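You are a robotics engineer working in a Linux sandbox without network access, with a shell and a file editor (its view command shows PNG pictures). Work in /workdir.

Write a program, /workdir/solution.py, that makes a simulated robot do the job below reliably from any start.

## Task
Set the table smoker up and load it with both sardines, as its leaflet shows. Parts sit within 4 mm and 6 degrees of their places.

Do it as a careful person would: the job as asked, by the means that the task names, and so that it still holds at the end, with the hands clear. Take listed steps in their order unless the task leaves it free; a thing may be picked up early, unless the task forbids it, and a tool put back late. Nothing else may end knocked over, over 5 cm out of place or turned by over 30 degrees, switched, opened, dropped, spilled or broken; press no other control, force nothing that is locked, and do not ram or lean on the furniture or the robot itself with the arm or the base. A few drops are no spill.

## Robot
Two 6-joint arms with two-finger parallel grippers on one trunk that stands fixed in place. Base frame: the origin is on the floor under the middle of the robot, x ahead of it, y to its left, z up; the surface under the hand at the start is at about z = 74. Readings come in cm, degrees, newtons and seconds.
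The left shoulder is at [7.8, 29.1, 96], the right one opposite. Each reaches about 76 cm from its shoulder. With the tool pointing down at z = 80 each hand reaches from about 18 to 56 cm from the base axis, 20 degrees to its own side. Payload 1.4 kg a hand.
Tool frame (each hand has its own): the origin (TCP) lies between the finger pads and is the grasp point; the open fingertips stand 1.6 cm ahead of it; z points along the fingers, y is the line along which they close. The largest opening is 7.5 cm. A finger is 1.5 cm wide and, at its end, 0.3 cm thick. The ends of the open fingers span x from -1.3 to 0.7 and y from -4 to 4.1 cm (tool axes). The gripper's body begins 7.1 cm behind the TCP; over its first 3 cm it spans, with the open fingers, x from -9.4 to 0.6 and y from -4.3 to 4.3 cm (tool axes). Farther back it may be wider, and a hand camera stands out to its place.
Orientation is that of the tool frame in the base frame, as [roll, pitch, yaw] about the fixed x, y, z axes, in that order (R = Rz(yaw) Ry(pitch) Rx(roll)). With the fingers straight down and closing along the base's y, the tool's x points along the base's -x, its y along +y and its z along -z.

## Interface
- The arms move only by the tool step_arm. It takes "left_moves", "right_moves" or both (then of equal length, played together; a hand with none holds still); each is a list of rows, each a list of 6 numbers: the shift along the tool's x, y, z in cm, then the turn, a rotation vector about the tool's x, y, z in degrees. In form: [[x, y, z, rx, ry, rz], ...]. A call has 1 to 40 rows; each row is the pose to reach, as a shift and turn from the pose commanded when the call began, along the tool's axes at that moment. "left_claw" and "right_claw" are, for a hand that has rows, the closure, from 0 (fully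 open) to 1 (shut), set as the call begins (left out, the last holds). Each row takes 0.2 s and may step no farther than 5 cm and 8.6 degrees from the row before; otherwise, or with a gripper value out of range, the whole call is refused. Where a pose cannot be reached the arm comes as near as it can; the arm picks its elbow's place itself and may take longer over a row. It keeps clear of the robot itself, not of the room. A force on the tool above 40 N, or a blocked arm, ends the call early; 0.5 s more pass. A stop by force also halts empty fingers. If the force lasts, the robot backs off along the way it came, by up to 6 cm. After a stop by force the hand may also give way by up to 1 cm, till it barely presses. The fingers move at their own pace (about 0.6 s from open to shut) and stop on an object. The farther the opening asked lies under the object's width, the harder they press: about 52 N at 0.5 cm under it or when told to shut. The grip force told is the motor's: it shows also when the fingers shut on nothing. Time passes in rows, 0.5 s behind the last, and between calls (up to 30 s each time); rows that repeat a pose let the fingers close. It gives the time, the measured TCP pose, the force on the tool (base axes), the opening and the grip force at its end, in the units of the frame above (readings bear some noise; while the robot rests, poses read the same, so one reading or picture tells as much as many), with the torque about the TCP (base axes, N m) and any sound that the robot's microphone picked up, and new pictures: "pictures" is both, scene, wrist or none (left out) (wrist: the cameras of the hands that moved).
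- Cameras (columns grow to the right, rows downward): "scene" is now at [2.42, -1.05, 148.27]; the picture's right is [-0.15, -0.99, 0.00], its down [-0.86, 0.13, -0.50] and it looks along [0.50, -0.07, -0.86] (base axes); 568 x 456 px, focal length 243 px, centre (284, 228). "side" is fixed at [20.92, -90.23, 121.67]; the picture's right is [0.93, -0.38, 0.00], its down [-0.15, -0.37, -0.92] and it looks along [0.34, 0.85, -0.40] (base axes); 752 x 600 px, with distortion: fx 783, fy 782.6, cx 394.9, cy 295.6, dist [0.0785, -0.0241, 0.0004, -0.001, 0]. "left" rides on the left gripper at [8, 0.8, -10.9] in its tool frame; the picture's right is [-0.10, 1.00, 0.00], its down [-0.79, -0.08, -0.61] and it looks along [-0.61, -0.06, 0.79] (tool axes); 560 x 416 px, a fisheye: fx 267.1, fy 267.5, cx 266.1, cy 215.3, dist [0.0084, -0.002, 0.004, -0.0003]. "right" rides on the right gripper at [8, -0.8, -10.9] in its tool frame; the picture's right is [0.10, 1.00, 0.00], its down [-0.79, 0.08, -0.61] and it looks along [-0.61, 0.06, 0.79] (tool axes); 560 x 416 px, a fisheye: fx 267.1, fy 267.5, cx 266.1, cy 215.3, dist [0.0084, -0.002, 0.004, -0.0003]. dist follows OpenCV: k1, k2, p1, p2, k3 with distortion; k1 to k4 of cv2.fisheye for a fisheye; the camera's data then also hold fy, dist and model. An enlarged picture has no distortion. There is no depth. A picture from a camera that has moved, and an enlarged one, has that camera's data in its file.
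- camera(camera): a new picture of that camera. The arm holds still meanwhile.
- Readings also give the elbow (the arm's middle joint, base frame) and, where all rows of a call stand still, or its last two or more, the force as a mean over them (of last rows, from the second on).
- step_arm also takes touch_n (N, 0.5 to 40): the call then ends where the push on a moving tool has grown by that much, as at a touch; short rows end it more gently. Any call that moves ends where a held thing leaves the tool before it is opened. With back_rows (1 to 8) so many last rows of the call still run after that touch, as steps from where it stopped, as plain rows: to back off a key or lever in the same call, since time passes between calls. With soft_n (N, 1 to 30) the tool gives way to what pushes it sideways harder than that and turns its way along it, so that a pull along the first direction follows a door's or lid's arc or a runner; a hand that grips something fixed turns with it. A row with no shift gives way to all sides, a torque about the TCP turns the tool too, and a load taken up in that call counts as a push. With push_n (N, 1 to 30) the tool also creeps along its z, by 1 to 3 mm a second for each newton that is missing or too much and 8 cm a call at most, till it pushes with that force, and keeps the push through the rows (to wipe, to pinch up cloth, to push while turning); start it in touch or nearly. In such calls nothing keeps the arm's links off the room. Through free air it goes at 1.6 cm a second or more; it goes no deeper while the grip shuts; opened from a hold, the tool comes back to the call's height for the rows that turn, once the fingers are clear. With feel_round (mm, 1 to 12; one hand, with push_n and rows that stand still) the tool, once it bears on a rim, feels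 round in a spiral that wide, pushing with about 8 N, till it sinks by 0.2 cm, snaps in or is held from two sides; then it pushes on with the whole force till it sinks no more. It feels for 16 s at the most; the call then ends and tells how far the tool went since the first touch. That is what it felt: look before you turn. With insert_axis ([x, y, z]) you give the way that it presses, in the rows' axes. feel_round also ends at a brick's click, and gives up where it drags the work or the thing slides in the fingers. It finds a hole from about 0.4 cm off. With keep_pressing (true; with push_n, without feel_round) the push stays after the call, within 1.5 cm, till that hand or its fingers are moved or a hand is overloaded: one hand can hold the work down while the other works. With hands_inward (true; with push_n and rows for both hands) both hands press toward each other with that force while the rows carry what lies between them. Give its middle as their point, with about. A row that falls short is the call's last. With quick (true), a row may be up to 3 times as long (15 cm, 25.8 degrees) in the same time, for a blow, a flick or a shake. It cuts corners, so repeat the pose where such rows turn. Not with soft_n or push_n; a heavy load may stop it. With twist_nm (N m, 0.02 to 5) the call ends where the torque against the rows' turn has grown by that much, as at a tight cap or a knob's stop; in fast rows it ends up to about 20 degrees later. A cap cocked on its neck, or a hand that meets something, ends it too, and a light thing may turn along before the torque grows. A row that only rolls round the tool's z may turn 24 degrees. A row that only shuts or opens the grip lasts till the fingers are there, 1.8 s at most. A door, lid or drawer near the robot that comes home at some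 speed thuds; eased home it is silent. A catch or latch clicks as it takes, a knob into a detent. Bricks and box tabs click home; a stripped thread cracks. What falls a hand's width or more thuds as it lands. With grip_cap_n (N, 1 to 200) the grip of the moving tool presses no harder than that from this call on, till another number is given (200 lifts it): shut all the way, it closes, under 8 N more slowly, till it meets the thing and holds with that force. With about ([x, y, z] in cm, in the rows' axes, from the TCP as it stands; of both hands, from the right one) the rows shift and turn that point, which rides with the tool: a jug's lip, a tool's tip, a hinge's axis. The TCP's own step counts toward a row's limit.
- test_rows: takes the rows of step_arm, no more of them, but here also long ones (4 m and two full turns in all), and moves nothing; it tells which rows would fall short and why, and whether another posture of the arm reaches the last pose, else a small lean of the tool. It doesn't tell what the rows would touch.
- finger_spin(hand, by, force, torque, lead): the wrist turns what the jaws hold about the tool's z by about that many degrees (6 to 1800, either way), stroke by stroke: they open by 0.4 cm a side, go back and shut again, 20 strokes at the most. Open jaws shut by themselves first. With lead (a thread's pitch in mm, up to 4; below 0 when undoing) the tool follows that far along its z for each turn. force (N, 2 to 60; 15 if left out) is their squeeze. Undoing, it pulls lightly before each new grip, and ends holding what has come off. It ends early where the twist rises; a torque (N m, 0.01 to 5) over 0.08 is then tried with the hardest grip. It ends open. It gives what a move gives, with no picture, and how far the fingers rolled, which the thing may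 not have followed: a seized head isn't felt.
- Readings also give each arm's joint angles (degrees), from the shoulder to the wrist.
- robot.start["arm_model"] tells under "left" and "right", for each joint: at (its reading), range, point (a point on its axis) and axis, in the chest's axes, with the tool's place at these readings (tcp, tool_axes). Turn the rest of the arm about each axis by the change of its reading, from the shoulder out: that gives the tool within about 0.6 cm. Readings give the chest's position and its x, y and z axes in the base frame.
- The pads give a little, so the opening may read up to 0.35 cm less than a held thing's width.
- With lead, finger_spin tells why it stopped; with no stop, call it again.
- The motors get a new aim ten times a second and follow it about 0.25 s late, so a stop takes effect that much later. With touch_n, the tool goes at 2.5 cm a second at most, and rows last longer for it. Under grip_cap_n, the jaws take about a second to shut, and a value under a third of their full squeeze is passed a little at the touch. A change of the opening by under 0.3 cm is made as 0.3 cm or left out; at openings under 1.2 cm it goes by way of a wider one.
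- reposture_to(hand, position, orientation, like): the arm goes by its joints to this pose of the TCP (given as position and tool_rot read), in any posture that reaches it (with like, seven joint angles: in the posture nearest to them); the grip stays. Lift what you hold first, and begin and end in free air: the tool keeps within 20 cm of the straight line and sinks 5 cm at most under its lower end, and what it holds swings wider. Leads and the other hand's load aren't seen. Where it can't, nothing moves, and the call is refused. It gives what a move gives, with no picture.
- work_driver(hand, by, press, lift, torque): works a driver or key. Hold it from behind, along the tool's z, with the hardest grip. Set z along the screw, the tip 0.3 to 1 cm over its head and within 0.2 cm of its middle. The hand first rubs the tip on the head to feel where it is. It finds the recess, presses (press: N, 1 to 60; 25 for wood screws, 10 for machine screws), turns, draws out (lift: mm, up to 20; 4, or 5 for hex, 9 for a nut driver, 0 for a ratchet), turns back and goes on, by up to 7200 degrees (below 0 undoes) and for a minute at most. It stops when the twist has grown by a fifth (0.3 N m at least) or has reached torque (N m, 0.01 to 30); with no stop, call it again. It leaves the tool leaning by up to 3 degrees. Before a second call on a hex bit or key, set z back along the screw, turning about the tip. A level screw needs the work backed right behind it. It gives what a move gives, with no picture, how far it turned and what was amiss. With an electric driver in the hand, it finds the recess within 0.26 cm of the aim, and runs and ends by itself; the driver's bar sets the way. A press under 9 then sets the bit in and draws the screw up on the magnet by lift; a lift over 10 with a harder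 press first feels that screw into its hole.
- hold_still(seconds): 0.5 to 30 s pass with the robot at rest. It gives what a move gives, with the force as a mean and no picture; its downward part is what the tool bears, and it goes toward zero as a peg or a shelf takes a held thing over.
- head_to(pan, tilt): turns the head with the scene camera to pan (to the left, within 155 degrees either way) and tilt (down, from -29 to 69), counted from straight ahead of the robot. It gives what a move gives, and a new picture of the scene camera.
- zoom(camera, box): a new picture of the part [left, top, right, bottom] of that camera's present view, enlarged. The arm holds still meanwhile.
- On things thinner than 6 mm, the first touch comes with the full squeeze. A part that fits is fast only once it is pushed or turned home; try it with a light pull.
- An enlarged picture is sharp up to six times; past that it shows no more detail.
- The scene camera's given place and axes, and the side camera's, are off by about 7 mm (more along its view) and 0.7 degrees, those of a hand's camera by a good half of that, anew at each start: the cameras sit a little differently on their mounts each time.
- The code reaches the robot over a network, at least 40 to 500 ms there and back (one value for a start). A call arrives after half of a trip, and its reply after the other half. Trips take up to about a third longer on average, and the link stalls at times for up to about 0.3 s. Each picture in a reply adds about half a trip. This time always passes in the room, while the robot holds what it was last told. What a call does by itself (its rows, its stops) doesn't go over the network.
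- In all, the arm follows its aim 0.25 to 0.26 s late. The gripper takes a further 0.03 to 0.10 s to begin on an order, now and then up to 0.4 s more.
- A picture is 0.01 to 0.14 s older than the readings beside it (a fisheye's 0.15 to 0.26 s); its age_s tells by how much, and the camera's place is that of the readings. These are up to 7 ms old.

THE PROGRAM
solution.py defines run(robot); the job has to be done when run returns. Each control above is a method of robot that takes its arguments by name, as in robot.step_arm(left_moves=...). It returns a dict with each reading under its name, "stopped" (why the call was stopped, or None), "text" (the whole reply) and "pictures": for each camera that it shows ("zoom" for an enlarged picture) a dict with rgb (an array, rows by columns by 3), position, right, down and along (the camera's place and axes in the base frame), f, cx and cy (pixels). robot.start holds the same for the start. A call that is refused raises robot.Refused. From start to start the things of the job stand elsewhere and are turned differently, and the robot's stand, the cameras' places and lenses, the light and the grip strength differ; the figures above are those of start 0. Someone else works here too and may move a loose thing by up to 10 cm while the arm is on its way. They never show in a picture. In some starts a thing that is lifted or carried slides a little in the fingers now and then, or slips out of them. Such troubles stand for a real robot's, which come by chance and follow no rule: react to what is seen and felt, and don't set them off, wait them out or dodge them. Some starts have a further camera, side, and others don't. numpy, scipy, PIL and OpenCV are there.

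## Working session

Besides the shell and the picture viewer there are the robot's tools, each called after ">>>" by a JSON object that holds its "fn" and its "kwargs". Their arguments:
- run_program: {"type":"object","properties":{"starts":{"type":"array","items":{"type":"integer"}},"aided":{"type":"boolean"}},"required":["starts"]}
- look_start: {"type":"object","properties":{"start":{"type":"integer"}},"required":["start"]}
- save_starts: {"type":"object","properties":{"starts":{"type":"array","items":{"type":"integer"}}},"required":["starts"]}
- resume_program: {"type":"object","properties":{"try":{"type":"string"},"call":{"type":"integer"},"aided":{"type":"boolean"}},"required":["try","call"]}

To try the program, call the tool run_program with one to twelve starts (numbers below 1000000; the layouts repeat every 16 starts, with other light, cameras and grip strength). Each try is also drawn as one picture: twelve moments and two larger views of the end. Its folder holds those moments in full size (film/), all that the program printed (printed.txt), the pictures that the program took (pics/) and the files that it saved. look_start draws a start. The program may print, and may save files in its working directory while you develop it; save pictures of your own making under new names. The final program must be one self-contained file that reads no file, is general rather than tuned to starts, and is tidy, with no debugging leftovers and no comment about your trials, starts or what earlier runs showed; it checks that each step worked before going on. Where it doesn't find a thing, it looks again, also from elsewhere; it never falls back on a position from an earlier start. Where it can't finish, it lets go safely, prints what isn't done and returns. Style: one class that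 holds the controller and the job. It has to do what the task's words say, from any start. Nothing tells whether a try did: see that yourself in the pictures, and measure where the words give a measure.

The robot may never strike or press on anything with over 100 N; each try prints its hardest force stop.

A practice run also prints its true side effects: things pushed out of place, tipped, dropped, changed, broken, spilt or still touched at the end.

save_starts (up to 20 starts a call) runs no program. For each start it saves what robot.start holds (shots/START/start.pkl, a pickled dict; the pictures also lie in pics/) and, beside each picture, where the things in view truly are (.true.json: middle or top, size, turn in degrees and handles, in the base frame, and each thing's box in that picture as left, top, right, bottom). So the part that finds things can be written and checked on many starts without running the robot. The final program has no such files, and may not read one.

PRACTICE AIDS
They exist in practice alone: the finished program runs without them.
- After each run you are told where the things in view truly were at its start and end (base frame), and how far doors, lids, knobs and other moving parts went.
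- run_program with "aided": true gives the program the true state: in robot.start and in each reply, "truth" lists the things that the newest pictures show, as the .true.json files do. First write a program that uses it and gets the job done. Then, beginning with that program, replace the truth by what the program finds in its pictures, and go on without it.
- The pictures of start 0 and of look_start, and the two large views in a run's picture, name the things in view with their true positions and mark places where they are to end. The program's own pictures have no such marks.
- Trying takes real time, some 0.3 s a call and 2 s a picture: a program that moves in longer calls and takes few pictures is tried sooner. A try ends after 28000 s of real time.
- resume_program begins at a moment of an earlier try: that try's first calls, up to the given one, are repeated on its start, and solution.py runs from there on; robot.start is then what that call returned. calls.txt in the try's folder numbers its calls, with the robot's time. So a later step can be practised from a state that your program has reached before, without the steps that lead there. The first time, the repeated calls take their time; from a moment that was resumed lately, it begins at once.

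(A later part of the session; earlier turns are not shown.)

```bash
cd /workdir; ls dev | head -80; wc -l src/*.py; cat src/p5_job.py
```

```text
__pycache__
_e.py
_t.py
an1.py
an2.py
an3.py
an4.py
an5.py
an6.py
an7.py
arm.py
armdims.py
armv.py
bias.py
blocks.py
calib0.py
cams0.pkl
crop.py
det1.py
dims.py
ed.py
edges.py
endcheck.py
fing.py
fing2.py
fish.py
fish2.py
fish3.py
fish4.py
fish5.py
fish6.py
fish7.py
fish8.py
fish9.py
fishcases.pkl
fishlib.py
fishobs.pkl
fishobs.py
fishset.py
fishtrue.pkl
fishtrue2.pkl
fit.py
gate.py
geo.py
ground.pkl
inject.py
jumps.py
lay.py
loc0.pkl
loc0.py
main.py
mk.sh
ov.py
plot.py
probe.py
reach.py
rect.py
rel.py
replay.py
rfish.py
rk.py
rk2.py
rl.py
rp.py
servo.py
shp.py
st1.py
st2.py
st3.py
stall.py
stand.py
stand2.py
stops.py
t_askew.py
t_cramp.py
t_cup.py
t_find.py
t_finds.py
t_flip.py
t_flip2.py
   156 src/p1_geometry.py
   220 src/p2_shapes.py
   247 src/p3_vision.py
   425 src/p4_plan.py
   992 src/p5_job.py
  2040 total


# ---------------------------------------------------------------- the job

PARTS = ('stand', 'pan', 'lid', 'plate', 'burner', 'tray', 'sardine 1', 'sardine 2', 'rack', 'cup')
LEAST_SHARE = {'stand': .55, 'pan': .55, 'lid': .8, 'plate': .8, 'plate overturned': .64, 'burner': .72, 'tray': .75,
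               'sardine': .68, 'rack': .6, 'cup': .6}
SQUEEZE, SMALL = {'sardine': 4, 'cup': 14}, ('sardine', 'cup')
HOVER, FISH_BED = 1, .4  # how high the stand is slid, and a fish lies above the foot of the tray or the rack
HAND_ERROR, LARGEST_HAND_ERROR = spread(.6, 3), 4
HALVES = [(19, 74, -8, 46), (19, 74, -48, 8)]
LOOKOUTS = [(hand, tool((x, side * y, 97), 180, lean), (x - 14, x + 20, side * y - 24, side * y + 24))
            for hand, side in zip(HANDS, (1, -1)) for x, y, lean in ((38, 20, 0), (50, 18, 20))]
PARKED = {'left': tool((28, 38, 97)), 'right': tool((28, -38, 97))}
WEIGHT = {'stand': 11, 'burner': 1.2, 'pan': 4.5, 'cup': .3, 'plate': 2.3, 'rack': 1, 'sardine': .3, 'lid': 4}
GIVE = np.degrees(.01) / np.array([80, 80, 80, 10, 10, 10])  # degrees that a joint yields to one N cm
SAG, FRICTION = np.array([0, -.2, -.1, 0, 0, 0]), np.array([.38, 1.45, .95, .85, .8, .58])
STICTION = np.array([.08, .2, .28, .2, .1, .1])
JOINT_RANGE = np.array([[-140, -20, 19, -87.5, -87.5, -117.5], [140, 110, 170, 87.5, 87.5, 117.5]])
FINGERTIPS = np.array([(.1, 0, 1.2), (-2, 0, 1.2), (.1, 1.5, 1.2), (.1, -1.5, 1.2), (.1, 0, -.5)])
TURN_WEIGHT = 7  # the miss in cm that counts as much as a radian
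RESTING_LEAD, LONGEST_LEAD = 7, 7.6  # an aim much farther ahead of the tool makes the arm count as blocked
SEARCH = ((0, 0), (0, 0), (.2, 0), (-.2, 0), (0, .2), (0, -.2), (0, 0))
ROUNDS, MOST_TROUBLES = 50, 10  # for the job, for one step
Hold = namedtuple('Hold', 'name hand grasp origin lag')


class SmokerJob:
    """Keeps a Kalman filter over the poses of cameras, hands and parts, steers the soft arms by it, and does the job.
    Any error or refusal ends an attempt at a step; the step is then planned anew from what the cameras show."""

    def __init__(self, robot):
        self.robot = robot
        self.parent, self.local, self.given = {}, {}, {}
        frames = ('scene', 'left', 'right', 'left camera', 'right camera') + PARTS
        self.slot = {name: slice(6 * index, 6 * index + 6) for index, name in enumerate(frames)}
        self.covariance = np.zeros((6 * len(frames),) * 2)
        self.opening, self.command, self.lag, self.lag_covariance = {}, {}, {}, {}
        self.unsure, self.fallen, self.lost = set(), set(), set(PARTS)
        self.done, self.flips, self.shunned, self.placings = [], [0, 180], [], dict.fromkeys(STEPS, 0)
        self.hold = self.scene = self.ground = self.attempt = None
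        self.cup_upside_down, self.rest = False, dict.fromkeys(PARTS, 'flat')
        self.note(robot.start)
        self.put('scene', None, EYE, spread((.7, .7, 1.2), .8))
        for hand in HANDS:
            self.put(hand, None, EYE, HAND_ERROR)
            self.put(hand + ' camera', hand, EYE, spread(.35, .4))
            self.given[hand + ' camera'] = inv(self.given[hand]) @ camera_pose(robot.start['pictures'][hand])
            self.command[hand] = self.given[hand]
            self.lag[hand] = np.c_[SAG, FRICTION]
            self.lag_covariance[hand] = np.array([np.diag([.6, .2 * friction]) ** 2 for friction in FRICTION])

    # ------------------------------------------------------------ where things are

    def put(self, name, parent, T, covariance):
        """Starts a frame afresh at T in its parent (None: the room)."""
        self.parent[name], self.local[name] = parent, T
        self.covariance[self.slot[name]] = self.covariance[:, self.slot[name]] = 0
        self.doubt(name, covariance)

    def doubt(self, name, covariance):
        self.covariance[self.slot[name], self.slot[name]] += covariance

    def base(self, name):
        return self.world(self.parent[name]) @ self.given.get(name, EYE)

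    def world(self, name):
        return EYE if name is None else self.base(name) @ self.local[name]

    def layout(self):
        return {name: self.world(name) for name in PARTS if name in self.local}

    def chain(self, name):
        """A frame and all that it rides on."""
        return [] if name is None else [name] + self.chain(self.parent.get(name))

    def holder(self, name):
        return next((link for link in self.chain(name) if link in HANDS), None)

    def group(self, name):
        """The parts that ride on a frame, with the frame itself if it is a part."""
        return [part for part in self.layout() if name in self.chain(part)]

    def relative(self, viewer, name):
        """A frame's pose as seen from another, and how nudges of all frames act on it."""
        T, effect = self.world(name), np.zeros((6, len(self.covariance)))
        for sign, frame in ((1, name), (-1, viewer)):
            for link in self.chain(frame):
                effect[:, self.slot[link]] += sign * lever(T[:3, 3] - self.world(link)[:3, 3]) @ both(self.base(link))
        return inv(self.world(viewer)) @ T, both(self.world(viewer)).T @ effect

    def uncertainty(self, viewer, name):
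        effect = self.relative(viewer, name)[1]
        return effect @ self.covariance @ effect.T

    def learn(self, viewer, name, information, pull):
        """Takes in evidence on the nudge of a frame's pose as seen from another."""
        effect = self.relative(viewer, name)[1]
        gain = self.covariance @ effect.T @ np.linalg.inv(np.eye(6) + information @ effect @ self.covariance @ effect.T)
        for frame in self.local:
            self.local[frame] = nudge(self.local[frame], gain[self.slot[frame]] @ pull)
        self.covariance -= gain @ information @ effect @ self.covariance
        self.covariance = (self.covariance + self.covariance.T) / 2

    def lay_flat(self, name, level):
        """Takes in that a part lies flat at this level in its parent."""
        T = self.local[name]
        information = np.diag([0, 0, 1 / .02, 1 / .002, 1 / .002, 0]) ** 2
        self.learn(self.parent[name], name, information, information @ between(T, flat(*T[:2, 3], level, heading(T))))

    def leeway(self, name):
        """How a part may have moved unnoticed, as a covariance in its parent."""
        if name in HANDS:
            return spread(.3, .6)
        if self.parent[name] in HANDS:
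            arm = lever(self.local[name][:3, 3])
            roll, swivel = 2 if kind(name) == 'sardine' else .3, .3 if self.opening[self.parent[name]] < 1 else 1.5
            return arm @ spread((.3, .02, .3), (roll, 3, swivel)) @ arm.T
        if name in self.unsure or (kind(name) == 'sardine' and self.parent[name] and name not in self.done):
            return spread(.3, (3, 3, 2))
        play = .2 if self.parent[name] else 1
        return spread((.4 * play, .4 * play, 0), (0, 0, 3 * play * (kind(name) not in ROUND)))

    # ------------------------------------------------------------ looking

    def note(self, reply):
        for hand in HANDS:
            if hand + '_position' in reply:
                axes = Rotation.from_euler('xyz', reply[hand + '_tool_rot'], degrees=True).as_matrix()
                T = pose(reply[hand + '_position'], axes)
                if hand in self.local:
                    step = between(self.given[hand], T)
                    way, angle = np.linalg.norm(step[:3]), np.degrees(np.linalg.norm(step[3:]))
                    moved = min(1., 5 * way)
                    self.doubt(hand, spread(.05 * moved + .012 * way + .004 * angle,
                                            .15 * moved + .025 * way + .015 * angle))
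                    for name in self.layout():
                        if self.parent[name] == hand:
                            self.doubt(name, .002 * moved * self.leeway(name))
                self.given[hand], self.opening[hand] = T, reply[hand + '_opening']
        return reply

    def observe(self, camera, picture, focus):
        """Fits all that a picture shows. Gives for each part in view how well it fits, 1 being enough. Those in focus
        are also searched for where they may have been moved to, and are noted as lost or as found."""
        eye, hand, edges = inv(self.world(camera)), camera.split()[0], with_edges(picture)
        shown = [name for name, T in self.layout().items()
                 if in_view(picture, apply(eye @ T, SKELETON[kind(name)])).mean() > .15]
        shown.sort(key=lambda name: np.linalg.norm((eye @ self.world(name))[:3, 3])
                   + 50 * (name in focus) + 50 * (name in self.unsure))
        held = [name for name in shown if self.holder(name)]
        standing, shares = [name for name in shown if name not in held], {}
        if hand in HANDS:
            for name in held:
                shares[name] = self.fit(camera, edges, [name], [name] * (name in focus))
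            if held:
                cover = [apply(self.relative(camera, name)[0], SKELETON[kind(name)]) for name in held]
                edges = with_edges(picture, np.vstack(cover))
            else:
                self.sight_fingers(hand, edges)
            steady = [name for name in standing if name not in self.unsure]
            if len(steady) > 1:
                self.fit(camera, edges, steady, [hand])
        for name in standing:
            suspects = [name, hand] if name in self.done and hand in HANDS else [name]
            shares[name] = self.fit(camera, edges, [name], suspects * (name in focus))
        if hand not in HANDS:
            for name in held:
                shares[name] = self.fit(camera, edges, [name], [self.holder(name), name] * (name in focus))
        for misled in (arm for arm in HANDS if np.linalg.norm(self.local[arm][:3, 3]) > LARGEST_HAND_ERROR):
            self.put(misled, None, EYE, HAND_ERROR)
        shares = {name: share / self.least_share(name) for name, share in shares.items() if share is not None}
        self.lost |= {name for name in focus if shares.get(name, 1) < .65}
        self.lost -= {name for name in focus if shares.get(name, 0) > 1}
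        return shares

    def least_share(self, name):
        return LEAST_SHARE[handled_as(name, self.world(name))]

    def fit(self, camera, picture, members, suspects):
        """Fits parts to a picture as one body and takes in the result. If they fit much better with the suspect
        frames shifted, those are taken to have moved. Gives the share of edges found, or None if too few show."""
        name, eye = members[0], inv(self.world(camera))
        blockers = [(gripper_shape(self.opening[hand]), eye @ self.world(hand), .15 if camera.startswith(hand) else .5)
                    for hand in HANDS]
        blockers += [(shape, eye @ T, .5) for hand in HANDS if not camera.startswith(hand)
                     for shape, T in arm_shapes(hand, self.world(hand))]
        blockers += [(SHAPES[kind(other)], eye @ T, .08) for other, T in self.layout().items() if other not in members]
        T, effect = self.relative(camera, name)
        expected = effect @ self.covariance @ effect.T + spread(.05, .3)
        if kind(name) == 'sardine' and len(members) == 1:
            picture = with_edges(picture, picture['cover'], np.linalg.norm(T[:3, 3]))
            if suspects and name in self.fallen and not self.holder(name):
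                self.judge_rest(name, picture, T, expected + spread(.25, 1), blockers)
        shapes = [(SHAPES[kind(member)], self.relative(name, member)[0] @ FISH_RESTS[self.rest[member]])
                  for member in members]
        least = min(map(self.least_share, members))
        found, moved = match(picture, shapes, T, expected, blockers), 0
        if found.count < 30:
            return None
        if suspects and found.count > 60:
            effects = {frame: effect[:, self.slot[frame]] for frame in suspects}
            leeway = sum(effects[frame] @ self.leeway(frame) @ effects[frame].T for frame in suspects)
            has_slid = self.holder(name) and found.share < .5 * least
            enough = min(.9 * least, .6) if has_slid else .9 * least
            for scale, margin in ((1, .08), (12, .15)):
                if found.share < least or (scale == 1 and len(members) == 1 and name != 'rack'):
                    looser = match(picture, shapes, T, expected + scale * leeway, blockers)
                    better = looser.score * min(1, looser.count / found.count) > found.score + margin
                    if better and looser.share > enough:
                        found, moved = looser, scale
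        if found.share > .75 * least:
            for frame in suspects:
                self.doubt(frame, moved * self.leeway(frame))
            floor = spread((.03, .03, .3), .25) if camera == 'scene' else spread(.02, .12)
            floor = spread(.12, .5) if len(members) > 1 else floor
            self.learn(camera, name, *tempered(found, floor))
        if members == ['cup'] and name in self.unsure and found.share > least:
            self.orient_cup(faces_as_taken(picture, found.pose, blockers))
        return found.share if found.count > 60 else None

    def judge_rest(self, name, picture, T, covariance, blockers):
        """Notes how a fish at about T rests: on an edge by its outline, on which side by the colour of its back."""
        fits = {rest: match(picture, [(SHAPES['sardine'], M)], T, covariance, blockers)
                for rest, M in FISH_RESTS.items()}
        best = max(fits, key=lambda rest: fits[rest].score + .1 * (rest == self.rest[name]))
        if fits[best].share > LEAST_SHARE['sardine'] and fits[best].count > 100:
            is_over = is_rolled_over(picture, fits[best].pose @ FISH_RESTS[best], blockers)
            if is_over or best != 'over':
                self.rest[name] = 'over' if is_over else best
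            elif is_over is not None:
                self.rest[name] = 'flat'

    def orient_cup(self, as_taken):
        """On its side, the cup's frame points to its top; standing, it points up even if the cup is upside down."""
        if as_taken is not None:
            on_side = tilt(self.world('cup')) > TOPPLED
< truncated lines 325-800 >
...d(name), others(self.layout(), *self.group(name)))
        self.put(name, None, T, spread((1, 1, .4), 4))
        for names in (self.unsure, self.fallen, self.lost):
            names.add(name)

    def let_go(self, support=None):
        """Takes all push out of the hand, opens it, draws it up clear of the part and looks how that lies.
        The lag that was learnt while dragging the stand is forgotten."""
        (name, hand, grasp, _, lag), self.hold = self.hold, None
        if self.parent[name] == hand:
            T, rocks = self.relative(support, name)[0], kind(name) in ROUND
            doubt = self.uncertainty(support, name) + spread(.12, 3 if rocks else 1.2)
            self.put(name, support, at_rest(T) if rocks else T, doubt)
            if name == 'cup' and self.cup_upside_down:
                self.orient_cup(False)
        self.unsure.update(self.group(name))
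        try:
            self.relax(hand, lag if name == 'stand' else self.lag[hand])
        finally:
            self.grip(hand, min(max(grasp.opening, self.opening[hand] + .6), 7.5))
        self.change_load(hand, name)
        from_below = grasp.pose[2, 2] > .3
        away = -self.world(hand)[:3, 2] if from_below else np.array([0, 0, 1])
        self.move(hand, *(pose(way * away) @ self.world(hand) for way in (2.5, 5.5)), pace=1.2)
        self.look(hand, name)

    def can_carry_off(self):
        """Whether the load is held and nothing is in its way upward."""
        name, hand = self.hold[:2]
        swept = apply(self.world(name), SKELETON[kind(name)]) + np.arange(1, 9, .25)[:, None, None] * [0, 0, 1]
        free = room(swept, others(self.layout(), *self.group(name))).min() > .15
        return free and name != 'stand' and self.parent[name] == hand and self.is_gripping()

    # ------------------------------------------------------------ the steps

    def arrange(self):
        """One move toward a stand that the arms reach well: a slide, held by its ring just off the table, or else a
        neighbour put aside. Tells whether there was one to make."""
        layout = self.layout()
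        cost, route = best_slide(layout, self.done, self.ground, self.flips)
        neighbour = cost > CRAMPED and clearing(layout, self.done, self.ground, self.flips, cost)
        if neighbour:
            self.shift(*neighbour)
            return True
        hand, grasp, route = stroke(layout, self.done, route, self.shunned)
        if route:
            self.lift('stand', hand, grasp, HOVER)
            lead = np.zeros(2)
            for goal in route + route[-1:]:
                self.move(hand, flat(*lead, HOVER) @ goal @ grasp.pose, pace=.8)
                self.watch_load(closely=True)
                lead = np.clip(lead + .5 * (goal - self.world('stand'))[:2, 3], -1, 1)
            self.lower(hand, FINGERTIPS, lambda height: flat(z=height) @ route[-1] @ grasp.pose, -.2, 1)
            self.let_go()
        return bool(route)

    def shift(self, name, plan):
        if plan.cost == np.inf:
            raise RuntimeError(f'no hand can move the {name}')
        self.lift(name, plan.hand, plan.grasp)
        self.put_down(plan.goal)

    def turn_over(self, name, plan, grasp):
        """Holds out a fish that lies on its other side, and takes it with the other hand from the far side."""
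        if plan.cost == np.inf:
            raise RuntimeError(f'no hand can turn the {name} over')
        giver, taker = plan.hand, HANDS[plan.hand == 'left']

        def short_of(distance):
            return self.world(name) @ FISH_RESTS['over'] @ rolled(180) @ grasp.pose @ flat(z=-distance)

        def watch():
            self.inspect(name)
            if self.look(taker, name).get(name, 0) < .75 or not self.is_gripping():
                raise RuntimeError(f'the {taker} hand does not see the {name}')

        self.lift(name, giver, plan.grasp)
        self.travel(giver, plan.goal @ inv(self.local[name]))
        self.watch_load(closely=True)
        self.grip(taker, 5)
        self.travel(taker, short_of(9))
        try:
            for distance in (5, 2.5):
                watch()
                self.move(taker, short_of(distance), pace=1)
            for distance in (2.2, 0):
                watch()
                self.steer(taker, FINGERTIPS, lambda: short_of(distance), watch, .2)
            self.grip(taker, 0, SQUEEZE['sardine'])
            if not grasp.width - .7 < self.opening[taker] < grasp.width + .4:
                raise RuntimeError(f'the fingers shut to {self.opening[taker]} cm on the {name}')
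            T = self.relative(taker, name)[0] @ FISH_RESTS['over'] @ rolled(180)
            self.put(name, taker, T, spread(.15, 3))
            self.hold, self.rest[name] = Hold(name, taker, grasp, self.hold.origin, self.lag[taker].copy()), 'flat'
        finally:
            free = giver if self.holder(name) == taker else taker
            self.grip(free, 5)
            self.move(free, self.world(free) @ flat(z=-8), pace=1)
        self.watch_load(closely=True)

    def drag(self, name, lane):
        """Drags a fish that lies too cramped on the rack for the usual grasps into a lane."""
        costs = access('sardine askew', self.world(name), others(self.layout(), name), 1, self.shunned)
        if costs.min() == np.inf:
            raise RuntimeError(f'no hand reaches the {name}')
        h, index = np.unravel_index(costs.argmin(), costs.shape)
        self.lift(name, HANDS[h], GRASPS['sardine askew'][index], .3)
        T = self.world(name)
        goal = lane @ inv(flat(*T[:2, 3], lane[2, 3], heading(T))) @ self.world(HANDS[h])
        self.move(HANDS[h], goal, pace=.4)
        self.steer(HANDS[h], FINGERTIPS, lambda: goal, self.watch_load, .15)
        self.let_go('pan')

    def step(self, name):
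        """Takes a part to its seat, or makes a move that has to come before that."""
        layout, what = self.layout(), kind(name)
        on_rack = what == 'sardine' and 'rack' in self.underneath(layout[name])
        if on_rack and crowding(what, layout[name], others(layout, name)).min() == np.inf:
            lanes = [seat_pose(fish, layout, flip) for fish in ('sardine 1', 'sardine 2') for flip in (0, 180)]
            lane = min(lanes, key=lambda lane: np.abs(lane - layout[name]).sum())
            if np.abs(self.miss(name, FOOT[what], lane) @ lane[:3, 1]).max() > .55:
                return self.drag(name, lane)
            layout[name] = lane  # so near it, the fingers find room as they do in it
        if self.rest[name] == 'over':
            return self.turn_over(name, *handover(name, layout, self.shunned))
        if self.rest[name] != 'flat':
            plan = righting(name, layout, self.ground, self.shunned, 32 if self.rest[name] == 'belly up' else -32)
            return self.shift(name, plan._replace(grasp=plan.grasp and plan.grasp._replace(width=2.3)))
        if what in (*ROUND, 'plate') and tilt(layout[name]) > TOPPLED or name == 'cup' and self.cup_upside_down:
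            return self.shift(name, righting(name, layout, self.ground, self.shunned))
        if name == 'sardine 1' and self.is_far(name) and 'sardine 2' not in self.done:
            self.flips = list(outlook(layout, self.done, layout['stand'][None], [0, 180])[1])
        goal, from_afar = seat_pose(name, layout, self.flips[0] * (what == 'sardine')), self.is_far(name)
        plan = transfer(name, layout, goal, rise(name), self.ground, self.shunned)
        may_arrange = name == 'pan' or name == 'burner' and plan.cost > 2
        if from_afar and self.parent[name] is None and may_arrange and self.arrange():
            return
        if from_afar and plan.cost > DETOUR + 1:
            first = stopover(name, layout, goal, self.ground, self.shunned)
            if first.cost + TOLL < plan.cost:
                return self.shift(name, first)
        if not from_afar and plan.cost == np.inf:
            plan = transfer(name, {**layout, name: self.nearest_seat(name)}, goal, 0, self.ground, self.shunned)
        if plan.cost == np.inf:
            raise RuntimeError(f'no hand reaches the {name} and its seat')
        self.lift(name, plan.hand, plan.grasp, 3.5 if from_afar else .5)
        self.seat(inv(layout[SEATS[what].support]) @ plan.goal, from_afar)

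    def is_far(self, name):
        sideways, _, _, angle = self.offset(name)
        return sideways > 1.6 or angle > 15

    def nearest_seat(self, name):
        seats = [seat_pose(name, self.layout(), flip) for flip in (self.flips if kind(name) == 'sardine' else (0, 180))]
        return min(seats, key=lambda T: abs(heading(inv(T) @ self.world(name))))

    def offset(self, name):
        """How far a part is from its seat: sideways, in height, in tilt and in heading."""
        T = inv(self.nearest_seat(name)) @ self.world(name)
        return np.linalg.norm(T[:2, 3]), abs(T[2, 3]), tilt(T), abs(heading(T)) * (kind(name) not in ROUND)

    def seated(self, name):
        sideways = min(.2 + .04 * self.placings[name], .39)
        if name in self.done:
            sideways = sideways + .07 if kind(name) == 'sardine' else .45
        in_place = (np.array(self.offset(name)) < (sideways, SEATS[kind(name)].slack, 5.5, 4.5)).all()
        return in_place and self.rest[name] == 'flat' and not (name == 'cup' and self.cup_upside_down)

    def still_seated(self, name):
        """A part that seems to have left its seat is looked at anew: as lying flat, then as lying in any way."""
        for askew in (set(), {name}):
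            if self.seated(name):
                if name in self.unsure:
                    self.settle(name, SEATS[kind(name)].height, SEATS[kind(name)].slack)
                return True
            self.unsure |= askew
            self.doubt(name, 25 * self.leeway(name))
            self.inspect(*self.chain(name))
        return False

    def locate(self):
        """Checks where the parts are that nothing covers, and searches for those that are not there."""
        if self.scene is None:
            self.scene = self.note(self.robot.head_to(pan=0, tilt=56))['pictures']['scene']
            self.given['scene'] = camera_pose(self.scene)
        else:
            fits = [self.observe('scene', self.overview(region), []) for region in HALVES]
            for name in filter(self.is_exposed, self.layout()):
                if name in self.lost | self.unsure or max(shares.get(name, 0) for shares in fits) < 1:
                    fit = self.inspect(*self.chain(name)).get(name)
                    if fit is not None and fit < 1 and name in set(self.done) - self.unsure:
                        self.unsure.add(name)
                        fit = self.inspect(*self.chain(name)).get(name)
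                    if fit is not None:
                        (self.lost.add if fit < (.7 if self.parent[name] else 1) else self.lost.discard)(name)
            self.lost = set(filter(self.is_exposed, self.lost))
        if self.lost:
            self.find()
            for hand in HANDS:
                self.park(hand)

    def is_exposed(self, name):
        covered = name in self.done and name != 'pan' and kind(name) != kind(max(self.done, key=STEPS.index))
        return not covered and not self.holder(name)

    def take_stock(self):
        """Frees the hands and takes them out of the way, looks where everything is, and judges what is done."""
        if self.hold and not self.can_carry_off():
            self.release()
        for hand in HANDS:
            self.park(hand)
        self.locate()
        if self.hold:
            name, hand, grasp, origin, _ = self.hold
            grasp = grasp._replace(pose=inv(self.local[name]))
            self.put_down(resting_place(name, self.layout(), self.ground, hand, grasp, origin))
            return self.take_stock()
        if self.ground is None:
            self.ground = known_table(self.layout())
        self.done = [name for name in self.done if not self.is_exposed(name) or self.still_seated(name)]
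        for name in self.to_do()[:1]:
            support, level, _, _, slack, _ = SEATS[kind(name)]
            if name in self.unsure and self.offset(name)[0] < 1.6:
                if self.parent[name] != support:
                    self.put(name, support, self.relative(support, name)[0], self.uncertainty(support, name))
                self.settle(name, level, slack)
                wire_mistaken = name == 'rack' and name not in self.unsure and self.offset(name)[0] > .5
                if wire_mistaken:
                    seat = inv(self.world(support)) @ self.nearest_seat(name)
                    self.put(name, support, seat, spread((.2, .2, .02), (.1, .1, 1)))
                self.inspect(*self.chain(name))
            if self.parent[name] == support and name not in self.unsure | self.lost and self.seated(name):
                self.done.append(name)
        for name in self.unsure & {name for name in PARTS if self.parent[name] is None}:
            beds = self.underneath(self.world(name), name) & {'tray', 'rack'}
            self.settle(name, max([TABLE] + [self.world(bed)[2, 3] + FISH_BED for bed in beds]), .6)

    def settle(self, name, level, slack):
        """Takes a part that was let go as lying flat at this level, if it looks so. Into the table it can't sink."""
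        foot = FOOT[kind(name)]
        heights = apply(self.local[name], foot)[:, 2] - foot[:, 2] - level
        is_flat = tilt(self.local[name]) < 4.5 if kind(name) in ROUND else np.ptp(heights) < .55
        if is_flat and -slack * (1 if self.parent[name] else 3) < heights.mean() < slack:
            self.lay_flat(name, level)
            self.unsure.discard(name)

    def to_do(self):
        return [name for name in STEPS if name not in self.done]

    def give_up(self):
        """Puts down what is held where it came from, takes the hands away and tells what is not done."""
        actions = [lambda: self.hold and self.can_carry_off() and self.put_down(self.hold.origin),
                   lambda: self.hold and self.release()]
        for action in actions + [lambda hand=hand: self.park(hand) for hand in HANDS]:
            try:
                action()
            except Exception as trouble:
                print(trouble)
        print('Not done:', ', '.join(self.to_do()) or 'the last check')

    def run(self):
        troubles = Counter()
        for _ in range(ROUNDS):
            try:
                self.attempt = None
                self.take_stock()
                if not self.to_do():
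                    return print('The smoker is set up and loaded.')
                self.step(self.to_do()[0])
            except Exception as trouble:
                print(trouble)
                self.shunned += [(hand, self.world(hand)) for hand in HANDS] + [self.attempt] * bool(self.attempt)
                troubles[len(self.done)] += 1
                if troubles[len(self.done)] == MOST_TROUBLES:
                    break
        self.give_up()


def run(robot):
    SmokerJob(robot).run()
```

```bash
cd /workdir; sed -n 208,480p src/p5_job.py
```

```text
                    looser = match(picture, shapes, T, expected + scale * leeway, blockers)
                    better = looser.score * min(1, looser.count / found.count) > found.score + margin
                    if better and looser.share > enough:
                        found, moved = looser, scale
        if found.share > .75 * least:
            for frame in suspects:
                self.doubt(frame, moved * self.leeway(frame))
            floor = spread((.03, .03, .3), .25) if camera == 'scene' else spread(.02, .12)
            floor = spread(.12, .5) if len(members) > 1 else floor
            self.learn(camera, name, *tempered(found, floor))
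        if members == ['cup'] and name in self.unsure and found.share > least:
            self.orient_cup(faces_as_taken(picture, found.pose, blockers))
        return found.share if found.count > 60 else None

    def judge_rest(self, name, picture, T, covariance, blockers):
        """Notes how a fish at about T rests: on an edge by its outline, on which side by the colour of its back."""
        fits = {rest: match(picture, [(SHAPES['sardine'], M)], T, covariance, blockers)
                for rest, M in FISH_RESTS.items()}
        best = max(fits, key=lambda rest: fits[rest].score + .1 * (rest == self.rest[name]))
        if fits[best].share > LEAST_SHARE['sardine'] and fits[best].count > 100:
            is_over = is_rolled_over(picture, fits[best].pose @ FISH_RESTS[best], blockers)
            if is_over or best != 'over':
                self.rest[name] = 'over' if is_over else best
            elif is_over is not None:
                self.rest[name] = 'flat'

    def orient_cup(self, as_taken):
        """On its side, the cup's frame points to its top; standing, it points up even if the cup is upside down."""
        if as_taken is not None:
            on_side = tilt(self.world('cup')) > TOPPLED
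            self.cup_upside_down = not (as_taken or on_side)
            if on_side and not as_taken:
                self.local['cup'] = self.local['cup'] @ CUP_OVER

    def sight_fingers(self, hand, picture):
        camera = hand + ' camera'
        fingers = [(fingers_shape(self.opening[hand]), EYE)]
        found = match(picture, fingers, self.relative(camera, hand)[0], self.uncertainty(camera, hand))
        if found.share > .5:
            self.learn(camera, hand, *tempered(found, spread(.05, .5)))

    def look(self, hand, *focus):
        return self.observe(hand + ' camera', self.robot.camera(camera=hand)['pictures'][hand], focus)

    def enlarge(self, points):
        """A picture of these points of the room from the scene camera."""
        pixels = project(self.scene, apply(inv(self.world('scene')), points))
        size = np.array(self.scene['rgb'].shape[1::-1])
        low, high = np.clip(pixels.min(0), 0, size - 30), np.clip(pixels.max(0) + 1, 30, size)
        return self.robot.zoom(camera='scene', box=[int(edge) for edge in np.r_[low, high]])['pictures']['zoom']

    def close_up(self, parts):
        points = np.vstack([apply(T, SKELETON[kind(name)]) for name, T in parts])
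        return self.enlarge(np.vstack([points + shift for shift in mirrored([(3, 3, 0)])]))

    def inspect(self, *focus):
        """Looks at these parts closely with the scene camera."""
        return self.observe('scene', self.close_up([(name, self.world(name)) for name in focus]), focus)

    def overview(self, region):
        return self.enlarge([(x, y, TABLE) for x in region[:2] for y in region[2:]])

    def viewpoints(self):
        """A camera and its pictures of regions of the table: first from the head, then from the free hands."""
        yield 'scene', [(self.overview(region), region) for region in HALVES]
        for hand, place, region in LOOKOUTS:
            if not self.group(hand):
                self.park(HANDS[hand == 'left'])
                self.travel(hand, place)
                picture = self.robot.camera(camera=hand)['pictures'][hand]
                self.observe(hand + ' camera', picture, [])
                yield hand + ' camera', [(picture, region)]

    def find(self):
        """Searches for the lost parts, each with what it bears."""
        for camera, pictures in self.viewpoints():
            eye = self.world(camera)
            views = [(with_edges(picture), *from_above(picture, eye, region), region) for picture, region in pictures]
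            for search_for in (self.find_on_top, self.find_flat, self.find_tumbled):
                for name in PARTS:
                    if name in self.lost and not self.holder(name):
                        search_for(name, camera, eye, views)
            if all(map(self.holder, self.lost)):
                return
        if self.lost != {'tray'} or self.ground is None:
            raise RuntimeError('not found: ' + ', '.join(sorted(self.lost)))

    def members(self, name):
        members = [(SHAPES[kind(part)], self.relative(name, part)[0]) for part in self.group(name)]
        return members or [(SHAPES[kind(name)], EYE)]

    def offers(self, name, eye, views, stances, loose, things=()):
        """Likely poses of a part as seen from eye, the best first, each with the picture that shows it. Stances are
        its poses before it is turned about the upright and shifted along the table. Edges of things don't count."""
        what, members, least, found = kind(name), self.members(name), LEAST_SHARE[kind(name)] - .1, []
        known = [(SHAPES[other], inv(eye) @ T) for other, T in things]
        for (picture, view, above, region), stance in itertools.product(views, stances):
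            step, yaws = .4 if what in HEADINGS else .8, range(0, 360 if tilt(stance) else HEADINGS.get(what, 180), 5)
            for place in candidates(view, above, region, [(shape, stance @ T) for shape, T in members], step, yaws):
                T = inv(eye) @ place @ stance
                ray = np.r_[T[:3, 3], 0, 0, 0] / np.linalg.norm(T[:3, 3])
                covariance = turned(loose + spread(.3, .3), inv(eye)) + 3 * loose[2, 2] * np.outer(ray, ray)
                fit = match(picture, members, T, covariance, [(*thing, .08) for thing in known])
                share = fit.share
                if known and share > least:
                    share -= .7 * borrowed(picture, members, fit.pose, known)
                found += [(share, fit.pose, picture)] * bool(share > least)
        return [offer for _, *offer in sorted(found, key=lambda entry: -entry[0])]

    def underneath(self, T, *ignored):
        """The parts that are known to stand where T is."""
        return {name for name, place in self.layout().items()
                if not (self.holder(name) or name in self.lost or name in ignored)
                and (np.abs(apply(inv(place), T[:3, 3])[:2]) < HALF_SIZE[kind(name)] + .5).all()}

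    def find_flat(self, name, camera, eye, views):
        """Searches for a part lying flat on the table, or a fish on the tray."""
        what, group = kind(name), self.group(name)
        loose = spread((.5, .5, .05), (.3, .3, 3 * (what not in ROUND)))
        rests = FISH_RESTS.values() if what == 'sardine' and name in self.fallen else [EYE]
        for seen, picture in self.offers(name, eye, views, [flat(z=TABLE) @ rest for rest in rests], loose):
            eye = self.world(camera)
            T = eye @ seen
            covered = self.underneath(T, *group)
            if covered - ({'tray'} if what == 'sardine' else set()):
                continue
            level = TABLE + FISH_BED * bool(covered)
            place = T[:2, 3] + (eye[:2, 3] - T[:2, 3]) * (level - T[2, 3]) / (eye[2, 3] - T[2, 3])
            T = flat(*place, level, heading(T))
            if len(group) > 1 and abs(heading(inv(self.world(name)) @ T)) > 90:
                T = T @ flat(yaw=180)
            picture = self.close_up([(name, T)]) if camera == 'scene' else picture
            if what == 'sardine':
                edges, wide = with_edges(picture), turned(4 * loose, inv(eye))
                fits = [match(edges, self.members(name), inv(eye) @ T @ flat(yaw=flip), wide) for flip in (0, 180)]
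                T = eye @ max(fits, key=lambda fit: fit.score).pose
            doubt = spread((.7, .7, .03), (.1, .1, 3 * (what not in ROUND)))
            if self.confirm(name, camera, picture, flat(*T[:2, 3], level, heading(T)), doubt, False):
                return

    def find_on_top(self, name, camera, eye, views):
        """Searches for a part that was last known on top of other things, lying near there."""
        if name in self.local and self.world(name)[2, 3] > TABLE + 2:
            self.find_near(name, camera, eye, views, [flat(z=self.world(name)[2, 3])], 10)

    def find_tumbled(self, name, camera, eye, views):
        """Searches for a part that was let go or seated, lying in any way on the table or in the pan."""
        if name in self.unsure or self.parent.get(name):
            levels = [TABLE + .5] + [self.world('pan')[2, 3] + 2.5] * ('pan' in self.done)
            stances = [flat(z=level) @ T for level in levels for T in tumbles(kind(name))]
            self.find_near(name, camera, eye, views, stances, 26)

    def find_near(self, name, camera, eye, views, stances, reach):
        last, things = self.world(name)[:2, 3], self.around(name)
        loose = spread((.5, .5, 1.2), (7, 7, 3))
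        low, high = np.repeat(last - reach, 2), np.repeat(last + reach, 2)
        views = [(*view, np.clip(region, low, high)) for *view, region in views]
        views = [view for view in views if np.diff(view[-1])[::2].min() > 2]
        for seen, picture in self.offers(name, eye, views, stances, loose, things):
            T = self.world(camera) @ seen
            if beyond(T[:3, 3], self.ground) < 10 and could_rest(kind(name), T, things):
                picture = self.close_up([(name, T)]) if camera == 'scene' else picture
                if self.confirm(name, camera, picture, T, loose, True):
                    return

    def around(self, name):
        """The other things that are known to stand on the table."""
        return others(self.layout(), *self.group(name), *self.lost, *filter(self.holder, self.layout()))

    def confirm(self, name, camera, picture, T, covariance, unsure):
        """Takes a part to be at T if the picture bears that out."""
        before, was_unsure = (self.parent.get(name), self.local.get(name)), set(self.unsure)
        self.put(name, None, T, covariance)
        (self.unsure.add if unsure else self.unsure.discard)(name)
        shares = self.observe(camera, picture, [name])
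        if max(shares.get(part, 0) for part in self.group(name)) > 1:
            self.lost -= set(self.group(name))
            return True
        if before[1] is None:
            del self.local[name], self.parent[name]
        else:
            self.put(name, *before, covariance)
        self.unsure = was_unsure
        return False

    # ------------------------------------------------------------ moving

    def sag(self, hand, q):
        """How far the joints yield to the load at these angles."""
        if self.hold is None or self.parent[self.hold.name] != hand:
            return np.zeros(6)
        heights = [(forward(hand, q + step) @ self.local[self.hold.name])[2, 3]
                   for step in np.vstack([np.zeros(6), np.eye(6)])]
        return -WEIGHT[kind(self.hold.name)] * GIVE * np.degrees(np.array(heights[1:]) - heights[0])

    def drive(self, hand, route):
        """Leads the joints along a route of readings. Each joint's aim is set beyond its goal by its sag and its
        friction; both are learnt from where the moves end. A long lead is eased off at the end, as friction holds."""
        start, aim = joints(hand, self.given[hand])[:6], joints(hand, self.command[hand])[:6]
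        lag, aims, way, last = self.lag[hand], [], np.zeros(6), start.copy()
        for q in route:
            moving = np.abs(q - last) > .03
            way[moving], last[moving] = np.sign(q - last)[moving], q[moving]
            lead = lag[:, 0] + way * lag[:, 1] - self.sag(hand, q)
            step = between(forward(hand, q), forward(hand, q + lead))
            length = max(np.linalg.norm(step[:3]), .7 * np.degrees(np.linalg.norm(step[3:])))
            aim = np.where((way != 0) | (len(route) > 6), q + lead * min(1, LONGEST_LEAD / length), aim)
            aims.append(aim)
        self.send(hand, aims + [aim, aim - .8 * way * lag[:, 1]] * int(length > RESTING_LEAD))
        end = joints(hand, self.given[hand])[:6]
        far, short = np.abs(end - start)[1:4].sum(), aim - end + self.sag(hand, end)
        for j, covariance in enumerate(self.lag_covariance[hand]):
            covariance += np.diag([.05 + (.012 if j in (1, 2, 3) else .004) * far, .01 + .002 * far]) ** 2
            if way[j]:
                seen = np.array([1, way[j]])
                gain = covariance @ seen / (seen @ covariance @ seen + STICTION[j] ** 2)
                lag[j] += gain * (short[j] - seen @ lag[j])
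                covariance -= np.outer(gain, seen @ covariance)
        lag[:, 1] = np.clip(lag[:, 1], .55 * FRICTION, 1.6 * FRICTION)

    def send(self, hand, aims):
        """Commands these joint angles one after another, in rows short enough."""
        poses = [self.command[hand]]
        for aim in aims:
            start, step = poses[-1], between(poses[-1], forward(hand, np.clip(aim, *JOINT_RANGE)))
            count = int(max(np.linalg.norm(step[:3]) / 4.5, np.degrees(np.linalg.norm(step[3:])) / 8)) + 1
            poses += [nudge(start, step * (index + 1) / count) for index in range(count)]
        poses = poses[1:] + poses[-1:]
        for first in range(0, len(poses), 40):
            steps = [between(EYE, inv(self.command[hand]) @ T) for T in poses[first:first + 40]]
            rows = [[float(value) for value in np.r_[step[:3], np.degrees(step[3:])]] for step in steps]
            reply = self.note(self.robot.step_arm(**{hand + '_moves': rows}))
            self.command[hand] = poses[first:first + 40][-1]
            stopped = reply['stopped'] or next((key for key in reply if 'out of reach' in key), None)
            if stopped:
                self.command[hand] = self.given[hand]
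                self.lag_covariance[hand][:, 0, 0] += 1
                if 'left the tool' in stopped and self.group(hand):
                    self.drop()
                raise RuntimeError(f'the {hand} hand was stopped: {stopped}')

    def grip(self, hand, opening, squeeze=200):
        rows = [[0.] * 6] * (10 if squeeze < 200 else 4)
        closure = float(np.clip(1 - opening / 7.5, 0, 1))
        self.note(self.robot.step_arm(**{hand + '_moves': rows, hand + '_claw': closure}, grip_cap_n=squeeze))

    def move(self, hand, *goals, pace=2.0):
        """Takes the true tool through these poses, easing in and out of each."""
        route, start = [], self.world(hand)
        for goal in goals:
            route += [within_reach(hand, T @ inv(self.local[hand])) for T in eased(start, goal, pace)]
            start = goal
        self.drive(hand, route)

    def travel(self, hand, goal):
        """Goes up, across just high enough to clear everything, and down to goal."""
        start, load = self.world(hand), self.group(hand)
        carried = [apply(inv(start) @ self.world(name), SKELETON[kind(name)]) for name in load]
        points = np.vstack([hull(self.opening[hand])] + carried)
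        across = np.array(eased(flat(z=-start[2, 3]) @ start, flat(z=-goal[2, 3]) @ goal, 2))
        swept, things = apply(across, points), others(self.layout(), *load)
        strays = [apply(self.world(part), SKELETON[kind(part)])[:, 2].max() - TABLE
                  for name in self.lost - set(load) for part in self.group(name)]
        unknown = max(strays + [TALLEST])
        if load and not strays:
            unknown *= beyond(swept, self.ground) > 2
        berth = 2.2 + 2 * np.sqrt(self.uncertainty(None, hand)[2, 2])
        height = max(min(start[2, 3], goal[2, 3]), TABLE + berth - (swept[..., 2] - unknown).min())
        while (room(swept + [0, 0, height], things).min() < berth
               or wrist_room(hand, flat(z=height) @ across, things).min() < 1.4):
            height += .5
        self.move(hand, *(flat(z=max(0, height - T[2, 3])) @ T for T in (start, goal)), goal, pace=2.0 if load else 3.0)
```

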